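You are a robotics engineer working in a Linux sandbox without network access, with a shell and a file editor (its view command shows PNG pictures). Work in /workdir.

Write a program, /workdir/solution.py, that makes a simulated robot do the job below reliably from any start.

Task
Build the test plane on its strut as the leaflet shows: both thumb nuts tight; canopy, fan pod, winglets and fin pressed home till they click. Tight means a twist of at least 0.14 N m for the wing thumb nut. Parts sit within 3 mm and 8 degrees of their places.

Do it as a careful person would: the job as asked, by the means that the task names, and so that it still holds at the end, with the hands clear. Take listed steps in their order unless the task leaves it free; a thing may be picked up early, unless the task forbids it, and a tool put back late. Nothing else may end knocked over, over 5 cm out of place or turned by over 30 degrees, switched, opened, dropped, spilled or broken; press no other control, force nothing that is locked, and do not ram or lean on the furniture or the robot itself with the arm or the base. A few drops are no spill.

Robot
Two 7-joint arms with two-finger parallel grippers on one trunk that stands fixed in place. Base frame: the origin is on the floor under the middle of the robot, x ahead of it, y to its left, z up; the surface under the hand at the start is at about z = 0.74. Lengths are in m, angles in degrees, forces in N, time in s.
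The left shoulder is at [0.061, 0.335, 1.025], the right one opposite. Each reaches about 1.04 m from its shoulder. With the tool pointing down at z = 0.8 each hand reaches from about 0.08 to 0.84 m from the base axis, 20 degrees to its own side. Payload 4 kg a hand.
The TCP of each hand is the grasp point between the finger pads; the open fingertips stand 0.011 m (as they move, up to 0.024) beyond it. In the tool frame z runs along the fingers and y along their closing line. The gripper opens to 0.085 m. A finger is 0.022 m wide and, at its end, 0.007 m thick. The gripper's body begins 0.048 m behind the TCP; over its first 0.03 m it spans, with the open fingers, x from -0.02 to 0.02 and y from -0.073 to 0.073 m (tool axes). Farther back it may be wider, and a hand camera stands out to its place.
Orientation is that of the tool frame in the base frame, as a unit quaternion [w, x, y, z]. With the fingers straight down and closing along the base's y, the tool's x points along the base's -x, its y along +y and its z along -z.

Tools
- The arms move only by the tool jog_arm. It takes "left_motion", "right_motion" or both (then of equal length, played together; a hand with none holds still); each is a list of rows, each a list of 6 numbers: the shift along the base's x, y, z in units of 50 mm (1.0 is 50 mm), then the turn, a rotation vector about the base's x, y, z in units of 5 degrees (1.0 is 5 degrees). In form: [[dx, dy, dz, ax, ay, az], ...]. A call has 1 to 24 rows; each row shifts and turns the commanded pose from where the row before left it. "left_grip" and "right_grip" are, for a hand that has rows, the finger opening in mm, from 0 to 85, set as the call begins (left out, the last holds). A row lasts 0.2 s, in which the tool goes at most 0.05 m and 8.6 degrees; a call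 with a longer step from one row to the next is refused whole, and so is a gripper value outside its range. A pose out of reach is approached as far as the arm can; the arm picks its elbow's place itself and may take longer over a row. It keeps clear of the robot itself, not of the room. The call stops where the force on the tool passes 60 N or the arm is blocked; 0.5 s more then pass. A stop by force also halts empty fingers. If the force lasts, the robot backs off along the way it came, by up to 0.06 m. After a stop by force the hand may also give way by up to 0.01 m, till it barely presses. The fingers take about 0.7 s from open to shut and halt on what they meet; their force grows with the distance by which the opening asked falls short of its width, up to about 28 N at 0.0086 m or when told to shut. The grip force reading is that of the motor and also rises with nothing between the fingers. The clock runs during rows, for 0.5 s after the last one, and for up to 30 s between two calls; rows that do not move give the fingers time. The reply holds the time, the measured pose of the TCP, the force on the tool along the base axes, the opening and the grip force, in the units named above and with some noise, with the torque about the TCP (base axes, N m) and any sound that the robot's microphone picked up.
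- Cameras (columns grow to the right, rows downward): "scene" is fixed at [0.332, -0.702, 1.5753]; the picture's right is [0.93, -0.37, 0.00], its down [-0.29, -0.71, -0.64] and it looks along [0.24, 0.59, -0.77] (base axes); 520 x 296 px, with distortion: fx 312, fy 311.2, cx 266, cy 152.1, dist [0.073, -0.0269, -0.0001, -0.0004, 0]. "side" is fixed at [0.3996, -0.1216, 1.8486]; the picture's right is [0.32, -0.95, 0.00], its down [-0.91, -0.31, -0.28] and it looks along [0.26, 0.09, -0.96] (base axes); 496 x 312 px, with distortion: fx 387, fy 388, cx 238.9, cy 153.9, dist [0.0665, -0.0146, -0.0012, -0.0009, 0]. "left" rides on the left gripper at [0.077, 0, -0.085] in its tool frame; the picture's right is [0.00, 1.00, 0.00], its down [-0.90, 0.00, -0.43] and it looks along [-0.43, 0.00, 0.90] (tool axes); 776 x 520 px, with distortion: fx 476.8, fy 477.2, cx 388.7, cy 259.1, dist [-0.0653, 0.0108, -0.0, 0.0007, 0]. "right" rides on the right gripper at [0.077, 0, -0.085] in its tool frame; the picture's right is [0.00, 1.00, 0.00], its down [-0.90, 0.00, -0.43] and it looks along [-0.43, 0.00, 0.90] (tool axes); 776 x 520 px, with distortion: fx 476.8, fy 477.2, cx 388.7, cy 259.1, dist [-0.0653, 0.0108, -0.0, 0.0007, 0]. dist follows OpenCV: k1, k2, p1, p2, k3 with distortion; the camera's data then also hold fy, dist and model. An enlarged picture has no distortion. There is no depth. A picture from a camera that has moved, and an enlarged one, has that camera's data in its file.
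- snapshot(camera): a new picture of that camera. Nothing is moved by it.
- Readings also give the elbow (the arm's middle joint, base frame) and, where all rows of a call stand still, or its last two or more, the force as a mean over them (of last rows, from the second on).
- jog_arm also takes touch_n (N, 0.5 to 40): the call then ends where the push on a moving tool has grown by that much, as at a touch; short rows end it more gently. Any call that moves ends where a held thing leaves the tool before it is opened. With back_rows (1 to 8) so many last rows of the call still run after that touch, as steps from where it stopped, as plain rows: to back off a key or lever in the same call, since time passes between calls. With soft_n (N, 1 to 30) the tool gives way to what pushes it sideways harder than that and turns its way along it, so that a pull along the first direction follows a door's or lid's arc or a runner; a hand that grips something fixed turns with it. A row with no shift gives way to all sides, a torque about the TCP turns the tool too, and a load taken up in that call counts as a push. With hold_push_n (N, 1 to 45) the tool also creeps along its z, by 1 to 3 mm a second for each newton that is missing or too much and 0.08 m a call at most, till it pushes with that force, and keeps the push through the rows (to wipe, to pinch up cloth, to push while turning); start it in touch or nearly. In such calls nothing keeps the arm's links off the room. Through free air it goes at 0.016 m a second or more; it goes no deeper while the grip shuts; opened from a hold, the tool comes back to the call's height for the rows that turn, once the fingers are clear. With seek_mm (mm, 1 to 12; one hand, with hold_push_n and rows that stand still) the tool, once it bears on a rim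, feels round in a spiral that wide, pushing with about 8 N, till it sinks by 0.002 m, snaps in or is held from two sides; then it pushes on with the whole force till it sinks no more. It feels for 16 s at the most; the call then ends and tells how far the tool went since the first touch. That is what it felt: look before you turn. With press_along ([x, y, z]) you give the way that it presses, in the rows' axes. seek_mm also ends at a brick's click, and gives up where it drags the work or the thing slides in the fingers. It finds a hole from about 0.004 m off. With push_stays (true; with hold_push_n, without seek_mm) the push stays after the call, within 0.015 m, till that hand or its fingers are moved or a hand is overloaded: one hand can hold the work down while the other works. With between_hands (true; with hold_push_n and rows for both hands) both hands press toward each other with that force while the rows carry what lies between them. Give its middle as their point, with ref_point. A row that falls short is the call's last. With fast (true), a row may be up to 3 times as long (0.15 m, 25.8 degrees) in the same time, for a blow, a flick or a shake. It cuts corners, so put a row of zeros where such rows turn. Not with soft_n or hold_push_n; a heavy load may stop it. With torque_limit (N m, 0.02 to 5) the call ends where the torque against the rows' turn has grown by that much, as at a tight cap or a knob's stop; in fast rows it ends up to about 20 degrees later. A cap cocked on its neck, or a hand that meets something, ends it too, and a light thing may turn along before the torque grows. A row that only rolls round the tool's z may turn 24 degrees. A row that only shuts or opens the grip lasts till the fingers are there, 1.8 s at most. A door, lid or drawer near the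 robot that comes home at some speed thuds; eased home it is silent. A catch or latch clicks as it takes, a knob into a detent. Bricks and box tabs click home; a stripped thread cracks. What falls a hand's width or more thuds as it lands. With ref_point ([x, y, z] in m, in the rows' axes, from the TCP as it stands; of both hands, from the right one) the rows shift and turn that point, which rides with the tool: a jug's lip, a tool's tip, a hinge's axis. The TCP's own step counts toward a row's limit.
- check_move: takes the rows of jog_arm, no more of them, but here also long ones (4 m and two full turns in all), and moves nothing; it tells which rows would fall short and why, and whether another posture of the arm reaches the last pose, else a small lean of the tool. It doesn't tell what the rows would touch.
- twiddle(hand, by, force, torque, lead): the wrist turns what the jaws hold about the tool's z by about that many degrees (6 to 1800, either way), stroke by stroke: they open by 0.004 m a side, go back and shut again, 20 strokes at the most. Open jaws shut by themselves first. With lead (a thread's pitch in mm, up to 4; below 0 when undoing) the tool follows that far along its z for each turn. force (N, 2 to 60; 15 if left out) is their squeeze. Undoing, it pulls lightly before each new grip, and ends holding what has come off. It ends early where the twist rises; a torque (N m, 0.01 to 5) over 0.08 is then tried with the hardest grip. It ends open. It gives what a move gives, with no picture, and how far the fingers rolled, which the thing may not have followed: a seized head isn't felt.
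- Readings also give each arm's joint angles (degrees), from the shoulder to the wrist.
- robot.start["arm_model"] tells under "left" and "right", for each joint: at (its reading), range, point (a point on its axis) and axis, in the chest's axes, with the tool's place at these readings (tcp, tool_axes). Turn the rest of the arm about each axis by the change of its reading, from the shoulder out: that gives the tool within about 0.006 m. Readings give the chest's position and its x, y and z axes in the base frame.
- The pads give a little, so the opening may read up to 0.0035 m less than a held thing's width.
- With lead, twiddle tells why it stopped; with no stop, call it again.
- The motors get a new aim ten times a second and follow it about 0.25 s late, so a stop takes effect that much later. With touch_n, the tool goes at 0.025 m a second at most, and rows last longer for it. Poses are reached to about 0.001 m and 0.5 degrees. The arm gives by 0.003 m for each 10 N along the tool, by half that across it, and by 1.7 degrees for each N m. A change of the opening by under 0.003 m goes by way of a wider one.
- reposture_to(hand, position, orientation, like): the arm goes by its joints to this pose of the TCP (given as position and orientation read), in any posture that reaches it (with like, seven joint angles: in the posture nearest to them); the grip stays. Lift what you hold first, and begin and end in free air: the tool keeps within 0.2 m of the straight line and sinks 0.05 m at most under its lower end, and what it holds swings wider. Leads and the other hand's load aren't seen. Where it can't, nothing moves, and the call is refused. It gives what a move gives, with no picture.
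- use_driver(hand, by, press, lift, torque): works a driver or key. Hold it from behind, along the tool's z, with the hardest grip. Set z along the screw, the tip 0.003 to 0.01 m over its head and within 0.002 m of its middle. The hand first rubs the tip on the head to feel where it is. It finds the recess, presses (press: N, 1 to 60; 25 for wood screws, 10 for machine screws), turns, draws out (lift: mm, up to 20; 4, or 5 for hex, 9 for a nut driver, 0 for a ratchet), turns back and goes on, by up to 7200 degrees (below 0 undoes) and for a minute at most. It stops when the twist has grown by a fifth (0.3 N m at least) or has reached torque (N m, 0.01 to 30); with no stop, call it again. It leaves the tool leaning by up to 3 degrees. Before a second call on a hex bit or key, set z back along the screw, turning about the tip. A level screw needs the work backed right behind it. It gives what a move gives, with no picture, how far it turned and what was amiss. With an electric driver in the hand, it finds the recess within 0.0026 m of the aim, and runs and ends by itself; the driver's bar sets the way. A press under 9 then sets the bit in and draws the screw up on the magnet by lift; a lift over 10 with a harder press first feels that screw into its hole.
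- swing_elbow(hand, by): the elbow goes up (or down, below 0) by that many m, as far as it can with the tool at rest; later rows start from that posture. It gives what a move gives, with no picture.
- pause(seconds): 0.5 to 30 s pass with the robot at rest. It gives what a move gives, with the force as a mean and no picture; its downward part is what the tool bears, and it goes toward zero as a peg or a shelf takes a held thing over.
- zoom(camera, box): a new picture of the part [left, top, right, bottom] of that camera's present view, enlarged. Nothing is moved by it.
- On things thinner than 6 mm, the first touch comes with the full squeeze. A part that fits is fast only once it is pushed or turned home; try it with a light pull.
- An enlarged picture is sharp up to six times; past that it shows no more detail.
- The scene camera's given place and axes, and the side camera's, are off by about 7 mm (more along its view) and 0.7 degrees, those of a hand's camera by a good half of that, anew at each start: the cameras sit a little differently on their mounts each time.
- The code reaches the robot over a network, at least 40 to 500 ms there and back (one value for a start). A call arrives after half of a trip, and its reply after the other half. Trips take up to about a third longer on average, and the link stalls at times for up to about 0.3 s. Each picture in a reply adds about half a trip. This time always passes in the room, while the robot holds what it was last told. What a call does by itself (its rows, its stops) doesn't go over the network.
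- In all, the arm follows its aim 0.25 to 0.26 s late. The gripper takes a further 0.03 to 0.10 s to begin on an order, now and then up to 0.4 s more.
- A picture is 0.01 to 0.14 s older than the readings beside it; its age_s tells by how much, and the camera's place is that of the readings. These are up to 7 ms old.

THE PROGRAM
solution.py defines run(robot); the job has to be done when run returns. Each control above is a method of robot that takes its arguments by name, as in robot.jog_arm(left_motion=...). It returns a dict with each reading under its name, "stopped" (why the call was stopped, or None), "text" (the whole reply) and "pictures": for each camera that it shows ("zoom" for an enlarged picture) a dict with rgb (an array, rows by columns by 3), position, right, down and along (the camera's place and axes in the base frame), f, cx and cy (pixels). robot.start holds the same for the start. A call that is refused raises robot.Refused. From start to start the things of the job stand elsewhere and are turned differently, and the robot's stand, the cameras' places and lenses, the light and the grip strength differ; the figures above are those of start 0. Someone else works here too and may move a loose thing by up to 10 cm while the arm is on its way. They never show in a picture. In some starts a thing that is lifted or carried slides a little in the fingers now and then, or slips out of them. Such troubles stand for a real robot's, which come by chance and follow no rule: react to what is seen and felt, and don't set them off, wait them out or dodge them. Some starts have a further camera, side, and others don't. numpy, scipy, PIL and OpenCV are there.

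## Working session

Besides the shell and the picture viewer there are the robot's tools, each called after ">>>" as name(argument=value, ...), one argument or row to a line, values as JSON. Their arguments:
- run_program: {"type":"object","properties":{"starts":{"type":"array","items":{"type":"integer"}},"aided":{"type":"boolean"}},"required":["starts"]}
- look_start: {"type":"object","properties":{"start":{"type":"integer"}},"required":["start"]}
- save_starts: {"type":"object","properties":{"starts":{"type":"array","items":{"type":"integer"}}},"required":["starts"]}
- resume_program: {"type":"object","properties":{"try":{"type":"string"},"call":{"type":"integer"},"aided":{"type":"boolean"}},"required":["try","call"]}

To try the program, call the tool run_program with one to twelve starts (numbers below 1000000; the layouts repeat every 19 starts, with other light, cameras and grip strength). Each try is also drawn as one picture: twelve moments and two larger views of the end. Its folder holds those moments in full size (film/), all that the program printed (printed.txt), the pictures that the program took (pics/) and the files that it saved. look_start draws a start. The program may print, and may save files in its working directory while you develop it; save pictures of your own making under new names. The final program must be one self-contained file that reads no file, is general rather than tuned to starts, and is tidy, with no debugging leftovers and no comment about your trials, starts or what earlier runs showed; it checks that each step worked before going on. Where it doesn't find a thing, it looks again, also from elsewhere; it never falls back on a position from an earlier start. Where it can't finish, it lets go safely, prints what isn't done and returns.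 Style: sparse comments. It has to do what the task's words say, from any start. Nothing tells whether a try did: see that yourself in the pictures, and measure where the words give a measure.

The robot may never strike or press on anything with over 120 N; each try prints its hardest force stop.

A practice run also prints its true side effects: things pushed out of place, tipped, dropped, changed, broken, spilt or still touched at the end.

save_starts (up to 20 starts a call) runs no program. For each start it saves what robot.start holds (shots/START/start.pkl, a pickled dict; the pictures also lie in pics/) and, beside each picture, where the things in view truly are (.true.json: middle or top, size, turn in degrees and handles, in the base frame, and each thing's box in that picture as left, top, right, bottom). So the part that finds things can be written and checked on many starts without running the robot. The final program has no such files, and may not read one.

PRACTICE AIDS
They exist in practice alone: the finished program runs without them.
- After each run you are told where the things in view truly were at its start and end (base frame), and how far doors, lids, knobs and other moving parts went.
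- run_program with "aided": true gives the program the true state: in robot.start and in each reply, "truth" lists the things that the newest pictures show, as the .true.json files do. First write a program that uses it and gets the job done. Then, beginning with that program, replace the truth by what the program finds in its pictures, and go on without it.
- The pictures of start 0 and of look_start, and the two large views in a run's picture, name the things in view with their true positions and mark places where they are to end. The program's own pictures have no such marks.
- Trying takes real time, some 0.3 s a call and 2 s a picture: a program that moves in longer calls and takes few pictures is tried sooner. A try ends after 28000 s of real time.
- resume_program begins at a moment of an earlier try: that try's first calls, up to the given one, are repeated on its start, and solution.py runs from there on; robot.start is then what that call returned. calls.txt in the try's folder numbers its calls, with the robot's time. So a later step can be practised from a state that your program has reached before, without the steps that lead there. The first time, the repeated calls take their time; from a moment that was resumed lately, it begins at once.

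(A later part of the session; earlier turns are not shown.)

```bash
cd /workdir && cat src/a_geometry.py dev.py dbg.py t14.py
```

```text
"""Builds the test plane on its strut, step by step as the leaflet shows."""
import collections
import copy
import functools
import itertools

import cv2
import numpy as np
from scipy.spatial import ConvexHull
from scipy.spatial.transform import Rotation

MM, TABLE_Z = 0.001, 0.74
EX, EY, EZ = np.eye(3)
UPRIGHT = np.diag([1.0, -1.0, -1.0])


# ---------------------------------------------------------------- geometry

def cross(a, b):
    return np.array([a[1] * b[2] - a[2] * b[1], a[2] * b[0] - a[0] * b[2], a[0] * b[1] - a[1] * b[0]])


def turn(axis, degrees):
    return cv2.Rodrigues(np.radians(degrees) * np.asarray(axis, float))[0]


def rotvec(R):
    return Rotation.from_matrix(R).as_rotvec(degrees=True)


def norm(v):
    return np.sqrt(np.einsum("...i,...i", v, v))


def unit(v):
    return v / (norm(v)[..., None] + 1e-12)


def angle(a, b):
    return np.degrees(np.arctan2(norm(cross(a, b)), a @ b))


def swing(a, b):
    """The least turn that takes direction a to b."""
    axis = cross(a, b)
    return turn(unit(axis if norm(axis) > 1e-9 else cross(a, EY + 0.01)), angle(a, b))


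def heading(v):
    return np.degrees(np.arctan2(v[1], v[0]))


def within(points, low, high):
    inside = (points > low) & (points < high)
    return inside[:, 0] & inside[:, 1] & inside[:, 2]


def pose(p=(0, 0, 0), R=None):
    T = np.eye(4)
    T[:3, 3] = p
    if R is not None:
        T[:3, :3] = R
    return T


def inv(T):
    return pose(-T[:3, :3].T @ T[:3, 3], T[:3, :3].T)


def apply(T, points):
    return np.asarray(points) @ T[:3, :3].T + T[:3, 3]


def shifted(T, shift):
    return pose(shift) @ T


def turned(T, R, centre):
    return pose(centre, R) @ shifted(T, -centre)


def apart(A, B):
    """Distance and angle between two poses."""
    return norm(A[:3, 3] - B[:3, 3]), norm(rotvec(A[:3, :3] @ B[:3, :3].T))


class Solid:
    """The convex hull of points given in mm."""

    def __init__(self, points, colour="dark", edges=True):
        points = np.asarray(points, float) * MM
        self.hull = ConvexHull(points)
        self.corners = points[self.hull.vertices]
        self.planes = self.hull.equations[np.unique(self.hull.equations.round(5), axis=0, return_index=True)[1]]
        self.colour, self.has_edges = colour, edges

    def edges(self):
        hull = self.hull
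        for i, (face, others) in enumerate(zip(hull.simplices, hull.neighbors)):
            for k, j in enumerate(others):
                n1, n2 = hull.equations[i, :3], hull.equations[j, :3]
                if i < j and n1 @ n2 < 0.99999:
                    a, b = hull.points[np.delete(face, k)]
                    yield a, b, n1, n2, n1 @ n2 < 0.6

    def skin(self, gap):
        points = []
        for face in self.hull.points[self.hull.simplices]:
            sides = norm(face - np.roll(face, 1, 0))
            a, b, c = np.roll(face, 2 - sides.argmin(), 0)
            u, v = np.meshgrid(*(np.linspace(0, 1, int(1.5 * side / gap) + 2) for side in (sides.max(), sides.min())))
            points.append(a + np.outer(u, b - a) + np.outer(u * v, c - b))
        return np.vstack(points)


def box(x, y, z, colour="dark", edges=True):
    spans = [(-s, s) if np.isscalar(s) else s for s in (x, y, z)]
    return Solid(list(itertools.product(*spans)), colour, edges)


def ring(x, y, z, r, n=20):
    a = np.linspace(0, 2 * np.pi, n, endpoint=False)
    return np.c_[x + r * np.cos(a), y + r * np.sin(a), np.full(n, z)]


def rod(x, y, rings, colour="dark", edges=True, n=20):
    return Solid(np.vstack([ring(x, y, z, r, n) for z, r in rings]), colour, edges)


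def oblong(x, y, z, half_x, half_y, corner=0.0):
    if not corner:
        return np.array([[x + i * half_x, y + j * half_y, z] for i, j in ((1, 1), (-1, 1), (-1, -1), (1, -1))])
    points = []
    for k, centre in enumerate(oblong(x, y, z, half_x - corner, half_y - corner)):
        a = np.radians(90 * k + np.arange(0, 91, 30))
        points.append(centre + corner * np.c_[np.cos(a), np.sin(a), 0 * a])
    return np.vstack(points)


class Shape:
    """Convex solids, and marks: closed outlines that face along a normal."""

    def __init__(self, solids, marks=(), gap=1.5):
        self.solids = solids
        lines = [e for s in solids if s.has_edges for e in s.edges()]
        for outline, normal in marks:
            outline = np.asarray(outline) * MM
            lines += [(a, b, normal, normal, True) for a, b in zip(outline, np.roll(outline, 1, 0))]
        rows = []
        for a, b, n1, n2, sharp in lines:
            n = max(1, int(norm(b - a) / (gap * MM)))
            at = a + np.outer((np.arange(n) + 0.5) / n, b - a)
            rows.append(np.c_[at, np.tile(np.r_[unit(b - a), n1, n2, sharp], (n, 1))])
        rows = np.vstack(rows) if rows else np.zeros((0, 13))
        self.at, self.along, self.n1, self.n2 = (rows[:, i:i + 3] for i in (0, 3, 6, 9))
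        self.sharp = rows[:, 12] > 0
        self.corners = np.vstack([s.corners for s in solids])
        self.middle = (self.corners.min(0) + self.corners.max(0)) / 2
        self.radius = norm(self.corners - self.middle).max()
        self.colour = max(solids, key=lambda solid: solid.hull.volume).colour
        self.centres = np.array([(s.corners.min(0) + s.corners.max(0)) / 2 for s in solids])
        self.radii = np.array([norm(s.corners - c).max() for s, c in zip(solids, self.centres)])

    def skin(self):
        gap = 3 * MM
        points = np.vstack([self.corners] + [s.skin(gap) for s in self.solids])
        return points[np.unique(np.floor(points / gap) @ [1, 1e3, 1e6], return_index=True)[1]]

    def sample(self):
        return np.vstack([self.corners, self.skin[::len(self.skin) // 1500 + 1]])

    def size(self):
        """The mean area of its outline."""
        return ConvexHull(self.corners).area / 4

    def pieces(self):
        return [Shape([solid]) for solid in self.solids]

    def planes(self):
        return Solid(self.corners / MM).planes

    def distance(self, points):
        """How near the points come to its convex hull."""
        near = points[norm(points - self.middle) < self.radius + 0.01]
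        return np.min((near @ self.planes[:, :3].T + self.planes[:, 3]).max(1), initial=0.01)

    def stances(self):
        """The directions that may point up when it lies at rest."""
        planes = self.planes
        mass = np.average([s.corners.mean(0) for s in self.solids], 0, [s.hull.volume for s in self.solids])
        depths = planes @ np.r_[mass, 1]
        steady = ((mass - planes[:, :3] * depths[:, None]) @ planes[:, :3].T + planes[:, 3]).max(1) < 0.05 * MM
        found = [EZ]
        for up in -planes[steady, :3][np.argsort(-depths[steady])]:
            if all(angle(up, other) > 14 for other in found):
                found.append(up)
        return found

    def resting(self, up, yaw, point):
        """The pose in which it lies on the table with its middle over the point."""
        R = turn(EZ, yaw) @ swing(up, EZ)
        return pose(np.r_[(point - R @ self.middle)[:2], TABLE_Z - (self.corners @ up).min()], R)

    def landed(self, T, up):
        """The pose after it has settled on the table from T, with `up` upwards."""
        T = turned(T, swing(T[:3, :3] @ up, EZ), apply(T, self.middle))
        return shifted(T, EZ * (TABLE_Z - apply(T, self.corners)[:, 2].min()))

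    def end_for_end(self, T):
        """The pose after a half turn about its own upright axis."""
        return T @ turned(pose(), turn(EZ, 180), self.middle)

    def hides(self, points, eye, grow=-0.3 * MM):
        """Which of the points are hidden from the eye (all in the shape's own frame)."""
        hidden = np.zeros(len(points), bool)
        way = eye - points
        to = self.centres[:, None] - points
        nearest = np.clip((to * way).sum(2) / (way ** 2).sum(1), 0, 1)
        passing = norm(nearest[..., None] * way - to) < self.radii[:, None] + abs(grow)
        for i in np.flatnonzero(passing.any(1)):
            solid, near = self.solids[i], np.flatnonzero(passing[i] & ~hidden)
            height = points[near] @ solid.planes[:, :3].T + solid.planes[:, 3] - grow
            rate = way[near] @ solid.planes[:, :3].T
            t = -height / np.where(np.abs(rate) < 1e-12, 1e-12, rate)
            enter = np.where(rate < 0, t, 0).max(1)
            leave = np.where(rate >= 0, t, 1).min(1)
            hidden[near] |= np.maximum(enter, 0) < leave
        return hidden

    def seen_edges(self, eye):
        way = unit(eye - self.at)
        f1, f2 = (self.n1 * way).sum(1), (self.n2 * way).sum(1)
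        keep = np.flatnonzero((f1 * f2 < 0) | (self.sharp & (f1 > 0.05) & (f2 > 0.05)))
        return keep[~self.hides(self.at[keep], eye)]


def joined(things, origin):
    """Several shapes at their poses as one, in the frame `origin`."""
    things = [(shape, inv(origin) @ T) for shape, T in things]
    whole = Shape([Solid(apply(T, s.corners) / MM, s.colour, False) for shape, T in things for s in shape.solids])
    whole.at = np.vstack([apply(T, shape.at) for shape, T in things])
    whole.along, whole.n1, whole.n2 = (np.vstack([getattr(shape, name) @ T[:3, :3].T for shape, T in things])
                                       for name in ("along", "n1", "n2"))
    whole.sharp = np.concatenate([shape.sharp for shape, _ in things])
    return whole
import os; os.environ['OMP_NUM_THREADS']=os.environ['OPENBLAS_NUM_THREADS']='1'
import glob,pickle,sys,time
from PIL import Image, ImageDraw
def load(upto='z'):
    g={}
    src=''.join(open(f).read() for f in sorted(glob.glob('/workdir/src/*.py')) if f.split('/')[-1][0]<=upto)
    (not os.path.exists('/workdir/_all.py') or open('/workdir/_all.py').read()!=src) and open('/workdir/_all.py','w').write(src)
load()
from _all import *
def pk(f): return pickle.load(open(f,'rb'))
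def overlay(view,items,crop=True,size=600,others=(),gain=1.3):
    pts=[]
    for shape,T in items:
        s=shape.seen_edges(apply(inv(T),view.T[:3,3])); X=apply(T,shape.at[s]); X=X[~view.hidden(X,others)]
        pts.append(view.project(X))
    pts=np.vstack(pts)
    if crop and len(pts): lo=np.maximum(pts.min(0)-12,0).astype(int); hi=np.minimum(pts.max(0)+12,view.size).astype(int)
    else: lo=np.zeros(2,int); hi=view.size
    sc=size/max(hi-lo)
    im=Image.fromarray(np.clip(view.rgb[lo[1]:hi[1],lo[0]:hi[0]]*float(gain),0,255).astype(np.uint8)).resize(tuple(((hi-lo)*sc).astype(int)),Image.BICUBIC)
    d=ImageDraw.Draw(im)
    for p in (pts-lo+0.5)*sc-0.5: d.rectangle([p[0]-0.5,p[1]-0.5,p[0]+0.5,p[1]+0.5],fill=(255,0,255))
    return im
def stack(ims,out='/workdir/pics/m.png',cols=3):
    W=max(i.width for i in ims); rows=[ims[i:i+cols] for i in range(0,len(ims),cols)]
    im=Image.new('RGB',(max(sum(i.width for i in r) for r in rows),sum(max(i.height for i in r) for r in rows))); y=0
    for r in rows:
        x=0
        for i in r: im.paste(i,(x,y)); x+=i.width
        y+=max(i.height for i in r)
    im.save(out)
def desc(T): return f"{np.round(T[:3,3]*1000,2)} ypr {np.round(Rotation.from_matrix(T[:3,:3]).as_euler('ZYX',degrees=True),2)}"
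def rect(view,T,ra,rb,res=0.1,grid=5,gain=1.3):
    """picture rectified on the xy plane of pose T (mm)"""
    A=np.arange(ra[0],ra[1],res); B=np.arange(rb[1],rb[0],-res)
    X=np.stack(np.broadcast_arrays(A[None,:],B[:,None],0.),-1)*MM
    uv=view.project(apply(T,X)).astype(np.float32)
    im=Image.fromarray(np.clip(cv2.remap(view.rgb,uv[...,0],uv[...,1],cv2.INTER_CUBIC)*gain,0,255).astype(np.uint8))
    d=ImageDraw.Draw(im)
    for g in np.arange(np.ceil(ra[0]/grid),ra[1]/grid)*grid:
        x=(g-ra[0])/res; d.text((x-3,0),f'{g:.0f}',fill=(255,255,0))
        for h in np.arange(np.ceil(rb[0]/grid),rb[1]/grid)*grid:
            y=(rb[1]-h)/res; d.line([x-2,y,x+2,y],fill=(255,0,255)); d.line([x,y-2,x,y+2],fill=(255,0,255))
    for h in np.arange(np.ceil(rb[0]/grid),rb[1]/grid)*grid: d.text((0,(rb[1]-h)/res-5),f'{h:.0f}',fill=(255,255,0))
    return im
def fit_dims(build,P,groups,reach=1.0,free=None,prior=1.5):
    """one Gauss-Newton step on the dimensions P; groups: (views,T)"""
    from scipy.spatial import cKDTree
    shape=build(**P); keys=[k for k in P if free is None or k in free]
    D=[]
    for k in keys:
        s2=build(**{**P,k:P[k]+0.02})
        key=lambda s:np.c_[s.at*1000,3*np.abs(s.along),2*(s.n1+s.n2)]
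        j=cKDTree(key(s2)).query(key(shape))[1]
        d=(s2.at[j]-shape.at); d-=s2.along[j]*(d*s2.along[j]).sum(1)[:,None]; d/=0.02
        d[norm(d)>3*MM]=0; D.append(d)
    rows=[]; n=len(keys); ng=len(groups)
    for gi,(views,T,slack) in enumerate(groups):
        for v in views:
            e=find_edges(v,shape,T,reach*MM)
            if e is None: continue
            J=np.stack([((v.project(e["at"]+1e-4*a)-e["pixels"])*e["normal"]).sum(1) for a in np.eye(3)],1)/1e-4/e['scale']
            A=np.zeros((len(J),n+6*ng))
            A[:,:n]=np.stack([((d[e['seen']]@T[:3,:3].T)*J).sum(1) for d in D],1)*prior
            A[:,n+6*gi:n+6*gi+6]=np.c_[J,np.cross(e['at']-T[:3,3],J)]*slack
            rows.append(np.c_[A,e['offset']/e['scale'],e['strength']])
    rows=np.vstack(rows); A,r,s=rows[:,:-2],rows[:,-2],rows[:,-1]; step=np.zeros(A.shape[1])
    for width in np.array([.8,.5,.35,.3,.3])*reach*MM:
        w=s/(1+((r-A@step)/width)**2)**2/(0.5*MM)**2
        step=np.linalg.solve(A.T@(A*w[:,None])+np.eye(len(step)),A.T@(w*r))
    return {**P,**{k:round(float(P[k]+prior*step[i]),2) for i,k in enumerate(keys)}}
def fingers(pic):
    R=Rotation.from_quat(np.roll(pic['quat'],-1)).as_matrix()
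    return [(FING,pose(pic['tcp'],R))]
FING=Shape([box(15,(39,60),(-60,14)),box(15,(-60,-39),(-60,14))])
import json
NAMES={'nose weight':'nose weight','flight battery':'battery','receiver':'receiver','tail servo':'servo','main wing':'wing','tailplane':'tailplane','aerial':'aerial','canopy':'canopy','fan pod':'fan pod','tail fin':'fin','wing thumb nut':'thumb nut','winglet':'winglet'}
def load_views(folder,pat='*'):
    mounts={'left':np.eye(4),'right':np.eye(4)}; V={}
    for f in sorted(glob.glob(f'{folder}/{pat}.pkl')):
        n=f.split('/')[-1][:-4]
        if not n.startswith(('left','right')): continue
        d=pk(f); v=View(d,mounts[n.split('_')[0]]); v.tool=d['tool']; v.blockers=[(gripper(round(d['opening']),False),d['tool'])]; V[n]=v
    return V
def true_things(s):
    best=[]
    for f in glob.glob(f'/workdir/shots/{s%19}/pics/*.true.json'):
        t=json.load(open(f))['things']
        if len(t)>len(best): best=t
    out=[]
    for t in best:
        if t['name'] in NAMES:
            n=NAMES[t['name']]; R=turn(EZ,t['yaw']+180); out.append((n,pose(np.array(t['centre'])-R@SHAPES[n].middle,R),t['tilt']))
    fin=[t for t in best if 'fin' in t['name']][0]['centre']
    return out,pose([fin[0]+0.04,fin[1]+0.278,0.82],turn(EZ,90))
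def run_view(folder,name):
    d=pk(f'/workdir/runs/{folder}/{name}.pk'); d['rgb']=np.array(Image.open(f'/workdir/runs/{folder}/{name}.jpg'))
    v=View(d,d['mount']); v.blockers=[(gripper(round(d['opening']),False),d['tool'])]; v.tool=d['tool']; v.name=name; return v
def run_fits(folder,name): return [f for f in pk(f'/workdir/runs/{folder}/fits.pk') if f[0]==name]
def shape_of(k): return FUSELAGE if k in('joined','fuselage') else RACK if k=='rack' else SHAPES[k]
def survey_of(folder):
    st=pk(sorted(glob.glob(f'/workdir/runs/{folder}/state*.pk'))[0]); first=int(sorted(glob.glob(f'/workdir/runs/{folder}/state*.pk'))[0][-6:-3]); V=[]
    for f in sorted(glob.glob(f'/workdir/runs/{folder}/v*.pk')):
        n=f.split('/')[-1][:-3]
        if int(n[1:])<=first:
            v=run_view(folder,n); m,o,_=st['hands'][pk(f)['side']=='right']; v.mount=m; v.stated=shifted(v.stated,-o); V.append(v)
    return st,V
def scene_of(st):
    sc=Scene(st['plane'],leaflet()); sc.rack=st['rack']
    sc.floor=Floor([],[]); sc.floor.bare=st['floor'][0]; sc.floor.top=np.where(st['floor'][1]<0.745,TABLE_Z,st['floor'][1].astype(float))
    for p,x in zip(sc.parts,st['parts']): p.__dict__.update(x)
    sc.filled={sc.places[i]:sc.parts[j] for i,j in st['filled'].items()}; return sc


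# ======== development only
import pickle, os, time, glob, sys, traceback
from PIL import Image
def desc(T): return f"{np.round(T[:3,3]*1000,1)} {np.round(Rotation.from_matrix(T[:3,:3]).as_euler('ZYX',degrees=True),1)}"
np.set_printoptions(suppress=True,linewidth=200)
FAILS=collections.Counter(); MOST_FAILS=10; LOG=None; TRUTH=[None]; NC=[0]; NP=[0]; TT=[0]
def log(*a): print(*a,file=LOG,flush=True)
class Wrap:
    def __init__(s,r): s.r=r; s.start=r.start; s.Refused=r.Refused
    def __getattr__(s,n):
        f=getattr(s.r,n)
        def g(**k):
            try: r=f(**k)
            except s.Refused as e: log('!! REFUSED',n,k if n!='jog_arm' else '',e); raise
            NC[0]+=1
            if n in('snapshot','zoom'): TRUTH[0]=r.get('truth'); return r
            side=k.get('hand') or ('left' if 'left_motion' in k else 'right'); TT[0]=r['t']
            ex=[l for l in r['text'].split('\n') if not l.startswith(('left_','right_','chest','t:','left j','right j'))]
            ex=[l.replace('the commanded pose is now the measured one','').replace("the commanded pose now lies on the row's line, as far along as the tool got",'').replace('the force on the tool changed by as much as was asked','TOUCH') for l in ex]
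            o={a:(len(b) if 'motion' in a else np.round(b,2).tolist() if a!='hand' else '') for a,b in k.items() if a not in('like','orientation','position','hand')}
            w,x,y,z=r[side+'_orientation']; R=Rotation.from_quat([x,y,z,w]).as_matrix()
            log(f"#{NC[0]} t{r['t']:.0f} {n[:4]} {side[0]}",' '.join(f"{a.split('_')[-1] if a.startswith(side) else a}={b}" for a,b in o.items()),'->',np.round(np.array(r[side+'_position'])*1000,1),f"tilt{angle(R[:,2],-EZ):.0f}",'F',r[side+'_ft_force'],f"w{r[side+'_grip_width']*1000:.1f}",'J',np.round(r[side+'_joint angles'])[[2,6]],f"E{abs(r[side+'_elbow'][1])*1000:.0f}",*ex)
            return r
        return g
_picture=Hand.picture
def picture(self,target=None,radius=0.0):
    v=_picture(self,target,radius); NP[0]+=1; v.name=f'v{NC[0]:03d}'
    Image.fromarray(v.rgb).save(v.name+'.jpg',quality=93)
    pickle.dump(dict(position=v.stated[:3,3],right=v.stated[:3,0],down=v.stated[:3,1],along=v.stated[:3,2],f=v.f[0],fy=v.f[1],cx=v.c[0],cy=v.c[1],dist=v.dist,mount=v.mount.copy(),tool=self.at,opening=self.opening,side=self.side,truth=TRUTH[0]),open(v.name+'.pk','wb'))
    log(f'#{NC[0]} picture',v.name,'zoom' if target is not None else 'wide'); return v
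Hand.picture=picture
_fit=fit_edges; FITS=[]
def kind_of(shape): return next((k for k,s in SHAPES.items() if s is shape),'fuselage' if shape is FUSELAGE else 'rack' if shape is RACK else 'joined')
def fit_edges(views,shape,T,*a,**k):
    f=_fit(views,shape,T,*a,**k); who=[sys._getframe(i).f_code.co_name for i in (1,2,3)]
    if who[0]=='<genexpr>' and who[1]=='in_hand' or who[0] in('rated','attempt'): return f
    if 'recognise' not in who and 'find_rack' not in who and len(views):
        d=inv(T)@f.T
        log('   fit',who[who[0]=='refit'],kind_of(shape),f'score {f.score:.2f} n{f.count}','moved',np.round(d[:3,3]*1000,1),np.round(rotvec(d[:3,:3]),1))
        FITS.append((views[0].name,kind_of(shape),T,f.T,who[who[0]=='refit'])); pickle.dump(FITS,open('fits.pk','wb'))
    return f
_like=likeness
def likeness(*a,**k):
    r=_like(*a,**k)
    if sys._getframe(1).f_code.co_name in('check','in_place','find_racked','inspect'): log('   alike',round(r[0],2),round(r[1]/MM**2))
    return r
_rec=Scene.recognise
def recognise(self,part,views,*a,**k):
    t=time.process_time(); r=_rec(self,part,views,*a,**k); log('  recognise',part.kind,len(views),a,k,part.T is not None and desc(part.T),f'{time.process_time()-t:.1f}s'); return r
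Scene.recognise=recognise
_sg=Scene.sightings
def sightings(self,part,rays,earlier):
    r=_sg(self,part,rays,earlier); log('  sightings',part.kind,len(rays),len(earlier),[np.round(p*1000).tolist() for p in r[:4]],'true',truth_of(part.kind,part.last_seen if part.last_seen is not None else EZ)); return r
Scene.sightings=sightings
_gu=Scene.guesses
def guesses(self,part,point,views):
    t=time.process_time(); r=_gu(self,part,point,views); log('  guesses',np.round(point*1000),[[round(float(s),2) for s,_ in x[:2]] for x in r],f'{time.process_time()-t:.1f}s'); return r
Scene.guesses=guesses
_id=Scene.identify
def identify(self,part,point,views):
    t=time.process_time(); _id(self,part,point,views); t=time.process_time()-t; ok=part.T is not None; gs=[pose(point-part.shape.middle)]; T=part.T if ok else gs[0]
    pickle.dump(dict(kind=part.kind,index=self.parts.index(part),point=point,guesses=gs,views=[v.name for v in views],T=part.T,things=[(kind_of(s),P) for s,P in self.things([part])]),open(f'ident{NC[0]:03d}.pk','wb'))
    f=_fit(views,part.shape,T,np.full(6,1e-6),[0.7],self.things([part])); c=apply(T,part.shape.middle)
    log('== FOUND' if ok else '!! NOT IDENTIFIED',part.kind,np.round(c*1000,1),'up',np.round(T[2,:3],2),f'tilt {angle(T[:3,2],EZ):.0f} score {f.score:.2f} alike {_like(self.sights(part,views,c[2]),part.shape,T,False)[0]:.2f} {t:.1f}s','true',truth_of(part.kind,c))
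Scene.identify=identify
_ft=Builder.find_top
def find_top(self,part):
    _ft(self,part); log('== TOP',part.studied,np.round(part.T[2,:3],2),truth_of(part.kind,part.centre))
Builder.find_top=find_top
_fin=Builder.finish
def finish(self,part,place,*a,**k):
    r=_fin(self,part,place,*a,**k); log('== DONE' if r else '!! NOT DONE',part.kind); return r
Builder.finish=finish
_pr=Builder.press
def press(self,*a): log('== PRESS'); return _pr(self,*a)
Builder.press=press
_shift=Builder.shift
def shift(self,part,place,move):
    t=lambda w:f"{angle(w.poses[0][:3,2],-EZ):.0f}"
    log('== MOVE',part.kind,move.hand.side,'relay' if move.offset is None else 'mount',f'w{move.grasp.width:.0f} sq{move.grasp.square} tilt {t(move.pick[0])}/{t(move.put[0])} cost {move.cost:.1f} from',desc(part.T),'to',desc(move.goal))
    try: return _shift(self,part,place,move)
    except Trouble as e: log('!! TROUBLE',e); raise
Builder.shift=shift
_ver=Builder.sits
def sits(self,part,place,*a,**k):
    r=_ver(self,part,place,*a,**k)
    log('== SITS' if r else '!! NOT SITS',part.kind,part.T is not None and desc(inv(self.scene.seat(place))@part.T),truth_of(part.kind,self.scene.seat(place)[:3,3])); return r
Builder.sits=sits
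TRUE_NAMES={'battery':'flight battery','servo':'tail servo','wing':'main wing','fin':'tail fin','thumb nut':'wing thumb nut'}
def truth_of(kind,near):
    ts=[t for t in TRUTH[0] or [] if t['name']==TRUE_NAMES.get(kind,kind)]
    if not ts: return None
    t=min(ts,key=lambda t:norm(np.array(t['centre'])-near)); return t['centre'],t['yaw'],t['tilt']
_inh=Builder.in_hand
def in_hand(self,hand,part,view,*a):
    hold=part.hold; h=_inh(self,hand,part,view,*a); d=h@inv(hold); c=apply(hold,part.shape.middle); slid=abs((apply(d,c)-c)[2])>0.6*MM or (norm(rotvec(d[:3,:3]))>3.5)
    t=truth_of(part.kind,apply(hand.at,c)); e=t and (np.round((apply(inv(hand.at),np.array(t[0])-hand.offset)-c)*1000,1).tolist(),t[2],round(angle((hand.at@hold)[:3,2],EZ)))
    log('   hold',part.kind,'!! SLID' if slid else '',np.round((apply(d,c)-c)*1000,1),np.round(rotvec(d[:3,:3]),1),'true',e)
    FITS.append((view.name,part.kind,hand.at@hold,hand.at@h,'in_hand'))
    return h
Builder.in_hand=in_hand
def save(b):
    sc=b.scene; ix=lambda p:sc.parts.index(p)
    pickle.dump(dict(plane=sc.plane,rack=sc.rack,floor=(sc.floor.bare,sc.floor.top.astype(np.float16)),parts=[{k:v for k,v in p.__dict__.items() if k not in('shape','views')} for p in sc.parts],filled={sc.places.index(pl):ix(p) for pl,p in sc.filled.items()},tight=[sc.places.index(p) for p in b.tight],hands=[(h.mount,h.offset,h.aim) for h in b.hands]),open(f'state{NC[0]:03d}.pk','wb'))
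    log('-- state',NC[0])
_step=Builder.step
def step(self,place):
    if STOP_AT and place.kind==STOP_AT: raise SystemExit
    save(self)
    try: return _step(self,place)
    except Trouble as e:
        log('!! step',e); FAILS[place]+=1+3*('not to be found' in str(e))
        if FAILS[place]>=MOST_FAILS: give_up(self,place)
        raise
Builder.step=step
def give_up(b,place): raise SystemExit
_tighten=Builder.tighten
def tighten(self,place):
    save(self); log('== TIGHTEN')
    try: return _tighten(self,place)
    except Trouble as e:
        log('!! tighten',e); FAILS[place]+=1
        if FAILS[place]>=MOST_FAILS: raise SystemExit
        raise
Builder.tighten=tighten
def restore(b,path):
    d=pickle.load(open(path,'rb')); sc=b.scene=Scene(d['plane'],b.places); sc.rack=d['rack']
    sc.floor=Floor([],[]); sc.floor.bare=d['floor'][0]; sc.floor.top=np.where(d['floor'][1]<0.745,TABLE_Z,d['floor'][1].astype(float))
    for p,x in zip(sc.parts,d['parts']): p.__dict__.update(x)
    sc.filled={sc.places[i]:sc.parts[j] for i,j in d['filled'].items()}; b.tight={sc.places[i] for i in d['tight']}
    for h,(m,o,a) in zip(b.hands,d['hands']): h.mount[:]=m; h.offset=o; h.take(h.reply); h.aim=h.at
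    b.ear.clicks=sc.catches(); b.planner=Planner(sc,b.hands); sc.map_floor=lambda:None
import builtins
def print(*a,**k):
    if a and a[0]=='Trying again:': return
    builtins.print(*a,**k)
_run=run; _init=Hand.__init__
def run(robot):
    global LOG
    LOG=open('log.txt','w'); robot=Wrap(robot)
    if RESUME:
        folder,call=RESUME; NC[0]=call
        st=pickle.load(open(f"/workdir/shots/{int(folder.split('start')[1])%19}/start.pkl",'rb'))
        Hand.__init__=lambda s,r,side,start,ear:_init(s,r,side,st,ear)
        Builder.survey=lambda b:restore(b,f'/workdir/runs/{folder}/state{call:03d}.pk')
    try: _run(robot)
    except SystemExit: print('stopped on purpose')
    except Exception: log(traceback.format_exc()); print(traceback.format_exc()[-600:])
    print('sim time',TT[0],'calls',NC[0],'pictures',NP[0],'cpu',round(time.process_time()))
_drag=Builder.drag
def drag(self,part,move):
    log('== DRAG',part.kind,move.hand.side,desc(part.T),'to',desc(move.goal),'tool',desc(move.pick[0].poses[0])); return _drag(self,part,move)
Builder.drag=drag
def _traced(f):
    def g(*a):
        try: return f(*a)
        except Trouble: raise
        except Exception: log('!! CRASH',traceback.format_exc()); raise
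    return g
Builder.build=_traced(Builder.build); Builder.survey=_traced(Builder.survey)
from dev import *
import collections
out=collections.defaultdict(list)
for d in sorted(glob.glob('runs/04[0-57]_*')):
    try: fits=pk(d+'/fits.pk')
    except Exception: continue
    seen=set()
    for name,kind,T0,T1,who in fits:
        if kind in('battery','nose weight') and who in('in_place','<listcomp>') and (name,kind) not in seen:
            seen.add((name,kind)); v=run_view(d[5:],name)
            def share(shape,T):
                drawn,colours,free,_,_=v.patch(shape,T,v.uncovered([])); inner=(drawn!=BLANK)&free
                return (round(float((colours[inner]==CODE['yellow']).mean()),2),round(float((colours[inner]==CODE['wood']).mean()),2)) if inner.any() else None
            out[kind].append((share(SHAPES[kind],T0),d[5:],name))
            if kind=='nose weight':
                T=pose(T0[:3,3]+[0,-(127.35-TRAY_X)*MM,-6.7*MM],T0[:3,:3]); s=share(SHAPES['battery'],T)
                if s: out['empty'].append((s,d[5:],name))
for k,v in out.items():
    v.sort(); print(k,len(v)); print(v[:8]); print(v[-5:])
```

```bash
cd /workdir && cat src/f_plan.py | head -260; grep -l "FOUND nose weight" runs/*/log.txt
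```

```text
# ---------------------------------------------------------------- planning

# The closing direction (degrees from the part's x) and its roll, the width, the middle of the grip, and a cost.
Pinch = collections.namedtuple("Pinch", "direction width middle cost roll", defaults=(0, 0))
ALL_ROUND = range(0, 180, 15)
PINCHES = {
    "nose weight": [Pinch(90, 22, (0, 0, 13)), Pinch(0, 14, (0, 0, 13), 0.1)],
    "battery": [Pinch(90, 23, (0, 0, 17)), Pinch(0, 44, (0, 0, 17), 0.2)],
    "receiver": [Pinch(90, 24, (0, 0, 17)), Pinch(0, 14, (0, 0, 17), 0.1)],
    "servo": [Pinch(90, 11.8, (2, 0, 14)), Pinch(0, 32, (0, 0, 18), 1),
              Pinch(0, 11.8, (5.5, 0, 32), 1.2), Pinch(90, 11.8, (5.5, 0, 32), 1.2)],
    "canopy": [Pinch(90, 38, (x, 0, 11), abs(x) / 30) for x in (0, -25, 25)],
    "tailplane": [Pinch(0, 40.4, (0, y, 9), abs(y) / 24) for y in (0, 14, -14, 24, -24)],
    "wing": [Pinch(90, 18, (-2, 0, 20)), Pinch(0, 40.5, (-2.2, 0, 20), 0.4)],
    "thumb nut": [Pinch(a, 19.7, (0, 0, 12)) for a in ALL_ROUND],
    "winglet": [Pinch(90, 4, (-5, 0, 24)), Pinch(0, 22, (-10.4, 0, 27), 0.7, 23), Pinch(0, 25, (-7, 0, 19), 0.8, 23)],
    "fan pod": [Pinch(90, 30, (-2, 0, 31)), Pinch(0, 41.1, (0.5, 0, 31), 0.3)],
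    "aerial": [Pinch(a, 9.8, (0, 0, 21)) for a in ALL_ROUND],
    "fin": [Pinch(90, 4, (-6, 0, 38)), Pinch(0, 29, (-8.7, 0, 45), 0.7, 14.5)],
}
# By how many degrees the closing line may be rolled and turned off a pinch when a part is only shifted.
ASKEW = {"nose weight": (10, 45), "battery": (20, 45), "receiver": (10, 45), "servo": (10, 45), "canopy": (30, 15),
         "tailplane": (0, 15), "wing": (10, 15), "thumb nut": (20, 0), "fan pod": (0, 45)}
# What may point up as a fallen part is set down on its way to standing upright, and once it has come to rest.
SIDES = [(up, up) for up in (EX, -EX, EY, -EY)]
HALFWAY = {"nose weight": SIDES, "battery": SIDES, "receiver": SIDES, "servo": SIDES[2:], "fan pod": SIDES[2:],
           "thumb nut": [(turn(EZ, a) @ EX,) * 2 for a in range(0, 360, 30)],
           "canopy": [(turn(EY, a) @ EZ, EZ) for a in (65, -65)],
           **dict.fromkeys(PLATES, [(EY, EY), (turn(EX, -12) @ EZ, EY)])}
PAD = np.array([(s * x, 0, z) for s in (1, -1) for x, z in ((7, 9), (9.8, 7.8), (11, 5), (11, -28))]) * MM


class Place:
    """Where a part goes on its base (mm). It enters by `depth`, the pads keep `low` over the part's foot, and it
    is let go `short` of its place. A part that clicks can be pressed at the point `press`."""

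    def __init__(self, kind, base, at, depth, low, short=0, spins=(0,), press=None):
        self.kind, self.base, self.T = kind, base, pose(np.array(at) * MM)
        self.depth, self.low, self.short = depth * MM, low * MM, short * MM
        self.spins, self.press, self.clicks = spins, press, press is not None


def leaflet():
    """The places in the order of the leaflet's steps."""
    either, round_ = (0, 180), range(0, 360, 30)
    tailplane = Place("tailplane", None, (TAIL_X, 0, 0), 8, 0.5)
    wing = Place("wing", None, (STUD_X, 0, 0), 22, 10)
    return [Place("nose weight", None, (127.35, 0, -7), 12.3, 12, 2.5, either),
            Place("battery", None, (TRAY_X, 0, -13.7), 19, 17, 4, either),
            Place("receiver", None, (58.8, 0, -13.7), 19, 17, 4, either),
            *[Place("servo", None, (x, 0, -15), 15, 17.5) for x in (-56.35, -92.4)],
            Place("canopy", None, (TRAY_X, 0, 0), 16, 3, press=(0, 0, 23)),
            tailplane, wing,
            *[Place("thumb nut", None, (STUD_X, y, 9.2), 13, 3.5, 4.9, round_) for y in (STUD_Y, -STUD_Y)],
            *[Place("winglet", wing, (-4.1, y, 4.4), 6.3, 7.5, press=(-12.5, 0, 38.1)) for y in (-141.2, 141.2)],
            Place("fan pod", wing, (-2.1, 0, 12.2), 10.4, 18, press=(-2, 0, 46)),
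            Place("aerial", None, (-117.5, 0, -9.6), 9.6, 12, 0, round_),
            Place("fin", tailplane, (0, 0, -7.9), 12.4, 22, press=(-12, 0, 68.5))]


class Grasp:
    """A pose of the tool in a part's frame. A grasp that is not `square` to the part only serves to shift it."""

    def __init__(self, T, width, cost, square=True):
        self.T, self.width, self.cost, self.square = T, width, cost, square

    def fitted(self, shape):
        """The grasp centred on what lies between the pads, if they would hold that."""
        points = apply(inv(self.T), shape.skin) / MM - [0, 0, tip_beyond(self.width)]
        held, beside = (points[within(points, [-9 - m, -42, -35], [9 + m, 42, m - 1.5])] for m in (0, 3))
        if not len(held) or np.ptp(held[:, 1]) < 0.6 * self.width:
            return None
        if self.square:
            return self
        held, beside = (p[np.abs(p[:, 1]) < self.width / 2 + 12] for p in (held, beside))
        low, high = held[:, 1].min(initial=0), held[:, 1].max(initial=0)
        if not low < -2 < 2 < high or high - low < 0.6 * self.width or np.ptp(beside[:, 1]) > high - low + 2.5:
            return None
        if abs(held[held[:, 1] > high - 0.7, 2].mean() - held[held[:, 1] < low + 0.7, 2].mean()) > 0.7 * (high - low):
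            return None
        shift = 0, (low + high) / 2, tip_beyond(self.width) - tip_beyond(high - low)
        return Grasp(self.T @ pose(np.array(shift) * MM), high - low, self.cost, False)


def grasps(part, ups, low=None, askew=((0, 0, 0),)):
    """The part's pinches at all leans. The pads keep off a table under each of `ups`, and over the level `low`."""
    floors = [(up, (part.shape.corners @ up).min() + 0.7 * MM) for up in ups] + [(EZ, low)] * (low is not None)
    leans = np.array([[turn(EY, lean) @ turn(EZ, flip) @ UPRIGHT for flip in (0, 180)] for lean in range(-180, 180, 5)])
    found = []
    for (direction, width, middle, cost, own_roll), (roll, skew, slide) in itertools.product(PINCHES[part.kind], askew):
        square = not (roll or skew or slide)
        R = turn(EZ, direction - 90 + skew) @ turn(EX, own_roll + roll) @ leans[::2 - square].reshape(-1, 3, 3)
        R = R[np.all([-R[:, :, 2] @ up > np.cos(np.radians(STEEPEST)) for up, _ in floors], 0)]
        if part.kind in ROUND and square:
            R = R[np.all([np.abs(R[:, :, 1] @ up) < 0.1 for up in ups if abs(up[2]) < 0.9] + [np.ones(len(R))], 0)]
        pads = np.vstack([PAD + EY * side * (width / 2 + 11) * MM for side in (1, -1)])
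        at = (middle + slide * R[:, :, 0]) * MM
        for up, level in floors * 2:
            way = up - R[:, :, 1] * (R[:, :, 1] @ up)[:, None]
            at += way * (np.maximum(level - at @ up - (up @ R @ pads.T).min(1), 0) / (way @ up))[:, None]
        at += R[:, :, 2] * (9 - tip_beyond(width)) * MM
        cost += abs(roll) / 25 + abs(skew) / 60 + abs(slide) / 15 + 0.5 * (not square)
        body = gripper(round(width + 8)).corners.T
        clear = np.all([at @ up + (up @ R @ body).min(1) > level - 0.7 * MM for up, level in floors[:len(ups)]], 0)
        found += [Grasp(pose(p, r), width, cost, square) for p, r in zip(at[clear], R[clear])]
    return found


def stands(kind, lying):
    """What may point up as a part is next set down, and after that."""
    best = EY if kind in PLATES else EZ
    ways = [(EZ, EZ)] * (kind in ASKEW) + HALFWAY.get(kind, [])
    return [(up, landed) for up, landed in ways if up is EZ or angle(up, best) < angle(lying, best) - 30]


def steps(poses):
    """Poses along straight lines, closely spaced where the tool is low."""
    found = []
    for A, B in zip(poses, poses[1:]):
        n = int(norm(B[:3, 3] - A[:3, 3]) / (9 * MM if A[2, 3] < poses[0][2, 3] + 0.022 else 18 * MM)) + 1
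        found += [shifted(A, (B - A)[:3, 3] * i / n) for i in range(1, n + 1)]
    return found


class Way:
    """Poses of the tool from a part outwards, with the opening of the fingers."""

    def __init__(self, poses, opening, cost):
        self.poses, self.opening, self.cost = poses, opening, cost


class Space:
    """The room that the things leave for a hand and its load."""
    ROOMY = 5 * MM

    def __init__(self, things, floor):
        self.points = np.vstack([apply(T, shape.skin) for shape, T in things])
        self.floor = floor

    def gap(self, poses, shape, least, on_floor):
        """The least gap of the shape at poses that differ by shifts; the search ends once it is under `least`."""
        gap, R = self.ROOMY, poses[0][:3, :3]
        sample = shape.sample @ R.T
        if on_floor is not None and any(self.floor.gap_under(sample + T[:3, 3]) < on_floor for T in poses):
            return -1
        points, shifts = self.points @ R, np.array([T[:3, 3] for T in poses]) @ R
        first, last = shifts.min(0), shifts.max(0)
        points = points[within(points, shape.corners.min(0) + first - gap, shape.corners.max(0) + last + gap)]
        for solid in shape.solids:
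            low, high = solid.corners.min(0), solid.corners.max(0)
            swept = points[within(points, low + first - gap, high + last + gap)]
            for shift in shifts if len(swept) else ():
                near = swept[within(swept, low + shift - gap, high + shift + gap)] - shift
                gap = np.min((near @ solid.planes[:, :3].T + solid.planes[:, 3]).max(1), initial=gap)
                if gap < least:
                    return gap
        return gap

    def cramp(self, gap):
        return (1 - gap / self.ROOMY) ** 2

    def open_way(self, hand, T, width, extras):
        """How open fingers get to and from a pose."""
        back, best = -T[:3, 2], None
        routes = [[0.07 * back]]
        if back[2] < 0.99:
            aside = unit(back * [1, 1, 0])
            routes += [[0.07 * EZ], [0.07 * aside + 4 * MM * EZ], [0.02 * back, 0.06 * aside + 0.03 * back],
                       [0.01 * back, 0.15 * aside + 0.01 * back]]
        if self.gap([T], gripper(round(width)), 0.2 * MM, 0.2 * MM) < 0.2 * MM:
            return None
        for (i, extra), (j, route) in itertools.product(enumerate(extras), enumerate(routes)):
            cost, opening = 0.3 * i + 0.1 * j, round(width + extra)
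            if best is None or cost < best.cost:
                poses = [T, shifted(T, route[0] * 0.025 / norm(route[0]))] + [shifted(T, shift) for shift in route]
                poses = [T] + [hand.within_reach(P) for P in poses[1 + (len(route) > 1):]]
                gap = self.gap([T, *steps(poses + [hand.overhead(poses[-1])])], gripper(opening), 1 * MM, 0)
                if gap >= 1 * MM and (best is None or cost + self.cramp(gap) < best.cost):
                    best = Way(poses, opening, cost + self.cramp(gap))
        return best

    def laden_way(self, hand, T, grasp, shape, depth):
        """How a held part gets clear: straight up, or a little up and then aside."""
        rise = max(depth, 3 * MM) + 4 * MM
        routes = [[(rise + 0.012) * EZ]]
        if not depth:
            sides = sorted((turn(EZ, a) @ EX for a in range(0, 360, 30)), key=lambda side: side @ T[:3, 2])
            routes += [[z * EZ, z * EZ + far * side] for far in (0.04, 0.08) for z in (0.02, 8 * MM) for side in sides]
            routes += [[4 * MM * EZ, 4 * MM * EZ + 0.15 * side] for side in sides[:3]]
        for i, route in enumerate(routes):
            poses = [T] + [shifted(T, shift) for shift in route]
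            if not np.allclose(poses, hand.within_reach(np.array(poses), 4 * MM)):
                continue
            path = steps(poses + [hand.overhead(poses[-1])])
            clear = [P @ inv(grasp.T) for P in path if P[2, 3] > poses[1][2, 3] - (1e-6 if i else 0.012)]
            gap = self.gap(clear, shape, 1.5 * MM, 0 if i else None)
            if gap >= 1.5 * MM:
                gap = min(gap + 2 * MM, self.gap(path, gripper(round(grasp.width)), 1 * MM, 0))
                if gap >= 1 * MM:
                    return Way(poses, grasp.width, 0.4 * (i > 0) + 0.5 * self.cramp(gap))
        return None

    def visit(self, hand, grasp, shape, T, depth=0.0, extras=(14, 8)):
        """The ways with open and with laden fingers for a part that stands at T."""
        empty = self.open_way(hand, T @ grasp.T, grasp.width, extras)
        laden = empty and self.laden_way(hand, T @ grasp.T, grasp, shape, depth)
        return laden and (empty, laden)


class Move:
    """One hand takes a part to `goal`, a place or a spot on the mat. Without a grasp, it drags the part there."""

    def __init__(self, hand, grasp, pick, goal, put, cost, offset=None):
        self.hand, self.grasp, self.pick, self.goal, self.put, self.offset = hand, grasp, pick, goal, put, offset
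        self.cost, self.landing = cost + sum(way.cost for way in pick + put), goal


class Planner:
    def __init__(self, scene, hands):
        self.scene, self.hands = scene, hands

    def space(self, part, without=(), extra=()):
        return Space(self.scene.things([part, *without]) + list(extra), self.scene.floor)

    def endings(self, part, place, up):
        """The grasps with which the arms can bring the part to its place, with the turn it then has there."""
        seat = shifted(self.scene.seat(place), place.short * EZ)
        choice, found = [g for g in grasps(part, [up], place.low) if g.cost < 1], []
        for hand, spin in itertools.product(self.hands, place.spins) if choice else ():
            offset = pose(R=turn(EZ, spin))
            goal = seat @ offset
            costs = hand.strain(goal @ np.array([g.T for g in choice]))
            found += [(cost + g.cost, hand, g, offset, goal) for cost, g in zip(costs, choice) if cost < np.inf]
        return sorted(found, key=lambda ending: ending[0])

    def rated(self, options, T):
        """(cost, hand, grasp, ...) tuples, in order of cost once the strain of taking the part at T is added."""
        found = []
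        for hand in self.hands:
            own = [option for option in options if option[1] is hand]
            costs = hand.strain(T @ np.array([option[2].T for option in own])) if own else ()
            found += [(option[0] + cost, *option[1:]) for option, cost in zip(own, costs) if cost < np.inf]
        return sorted(found, key=lambda option: option[0])

    def direct(self, part, T, place, space, endings):
        """The best single carry from T to the place, if there is one."""
        best, limit, picks = None, np.inf, {}
        for cost, hand, grasp, offset, goal in self.rated(endings, T):
            if cost >= limit:
                break
            if (hand, grasp) not in picks:
                picks[hand, grasp] = grasp.fitted(part.shape) and space.visit(hand, grasp, part.shape, T, part.depth)
            pick = picks[hand, grasp]
            put = pick and space.visit(hand, grasp, part.shape, goal, place.depth - place.short + 3 * MM, (8,))
            if put:
                move = Move(hand, grasp, pick, goal, put, cost, offset)
                if move.cost < limit:
                    best, limit = move, move.cost - 0.1
runs/025_start22/log.txt
runs/028_start38/log.txt
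runs/035_start59/log.txt
runs/036_start59/log.txt
runs/037_start70/log.txt
runs/038_start77/log.txt
runs/038_start79/log.txt
runs/042_start91/log.txt
runs/043_start101/log.txt
runs/043_start104/log.txt
runs/043_start106/log.txt
runs/044_start108/log.txt
runs/045_start102/log.txt
runs/045_start121/log.txt
runs/047_start125/log.txt
runs/047_start131/log.txt
runs/049_start134/log.txt
```

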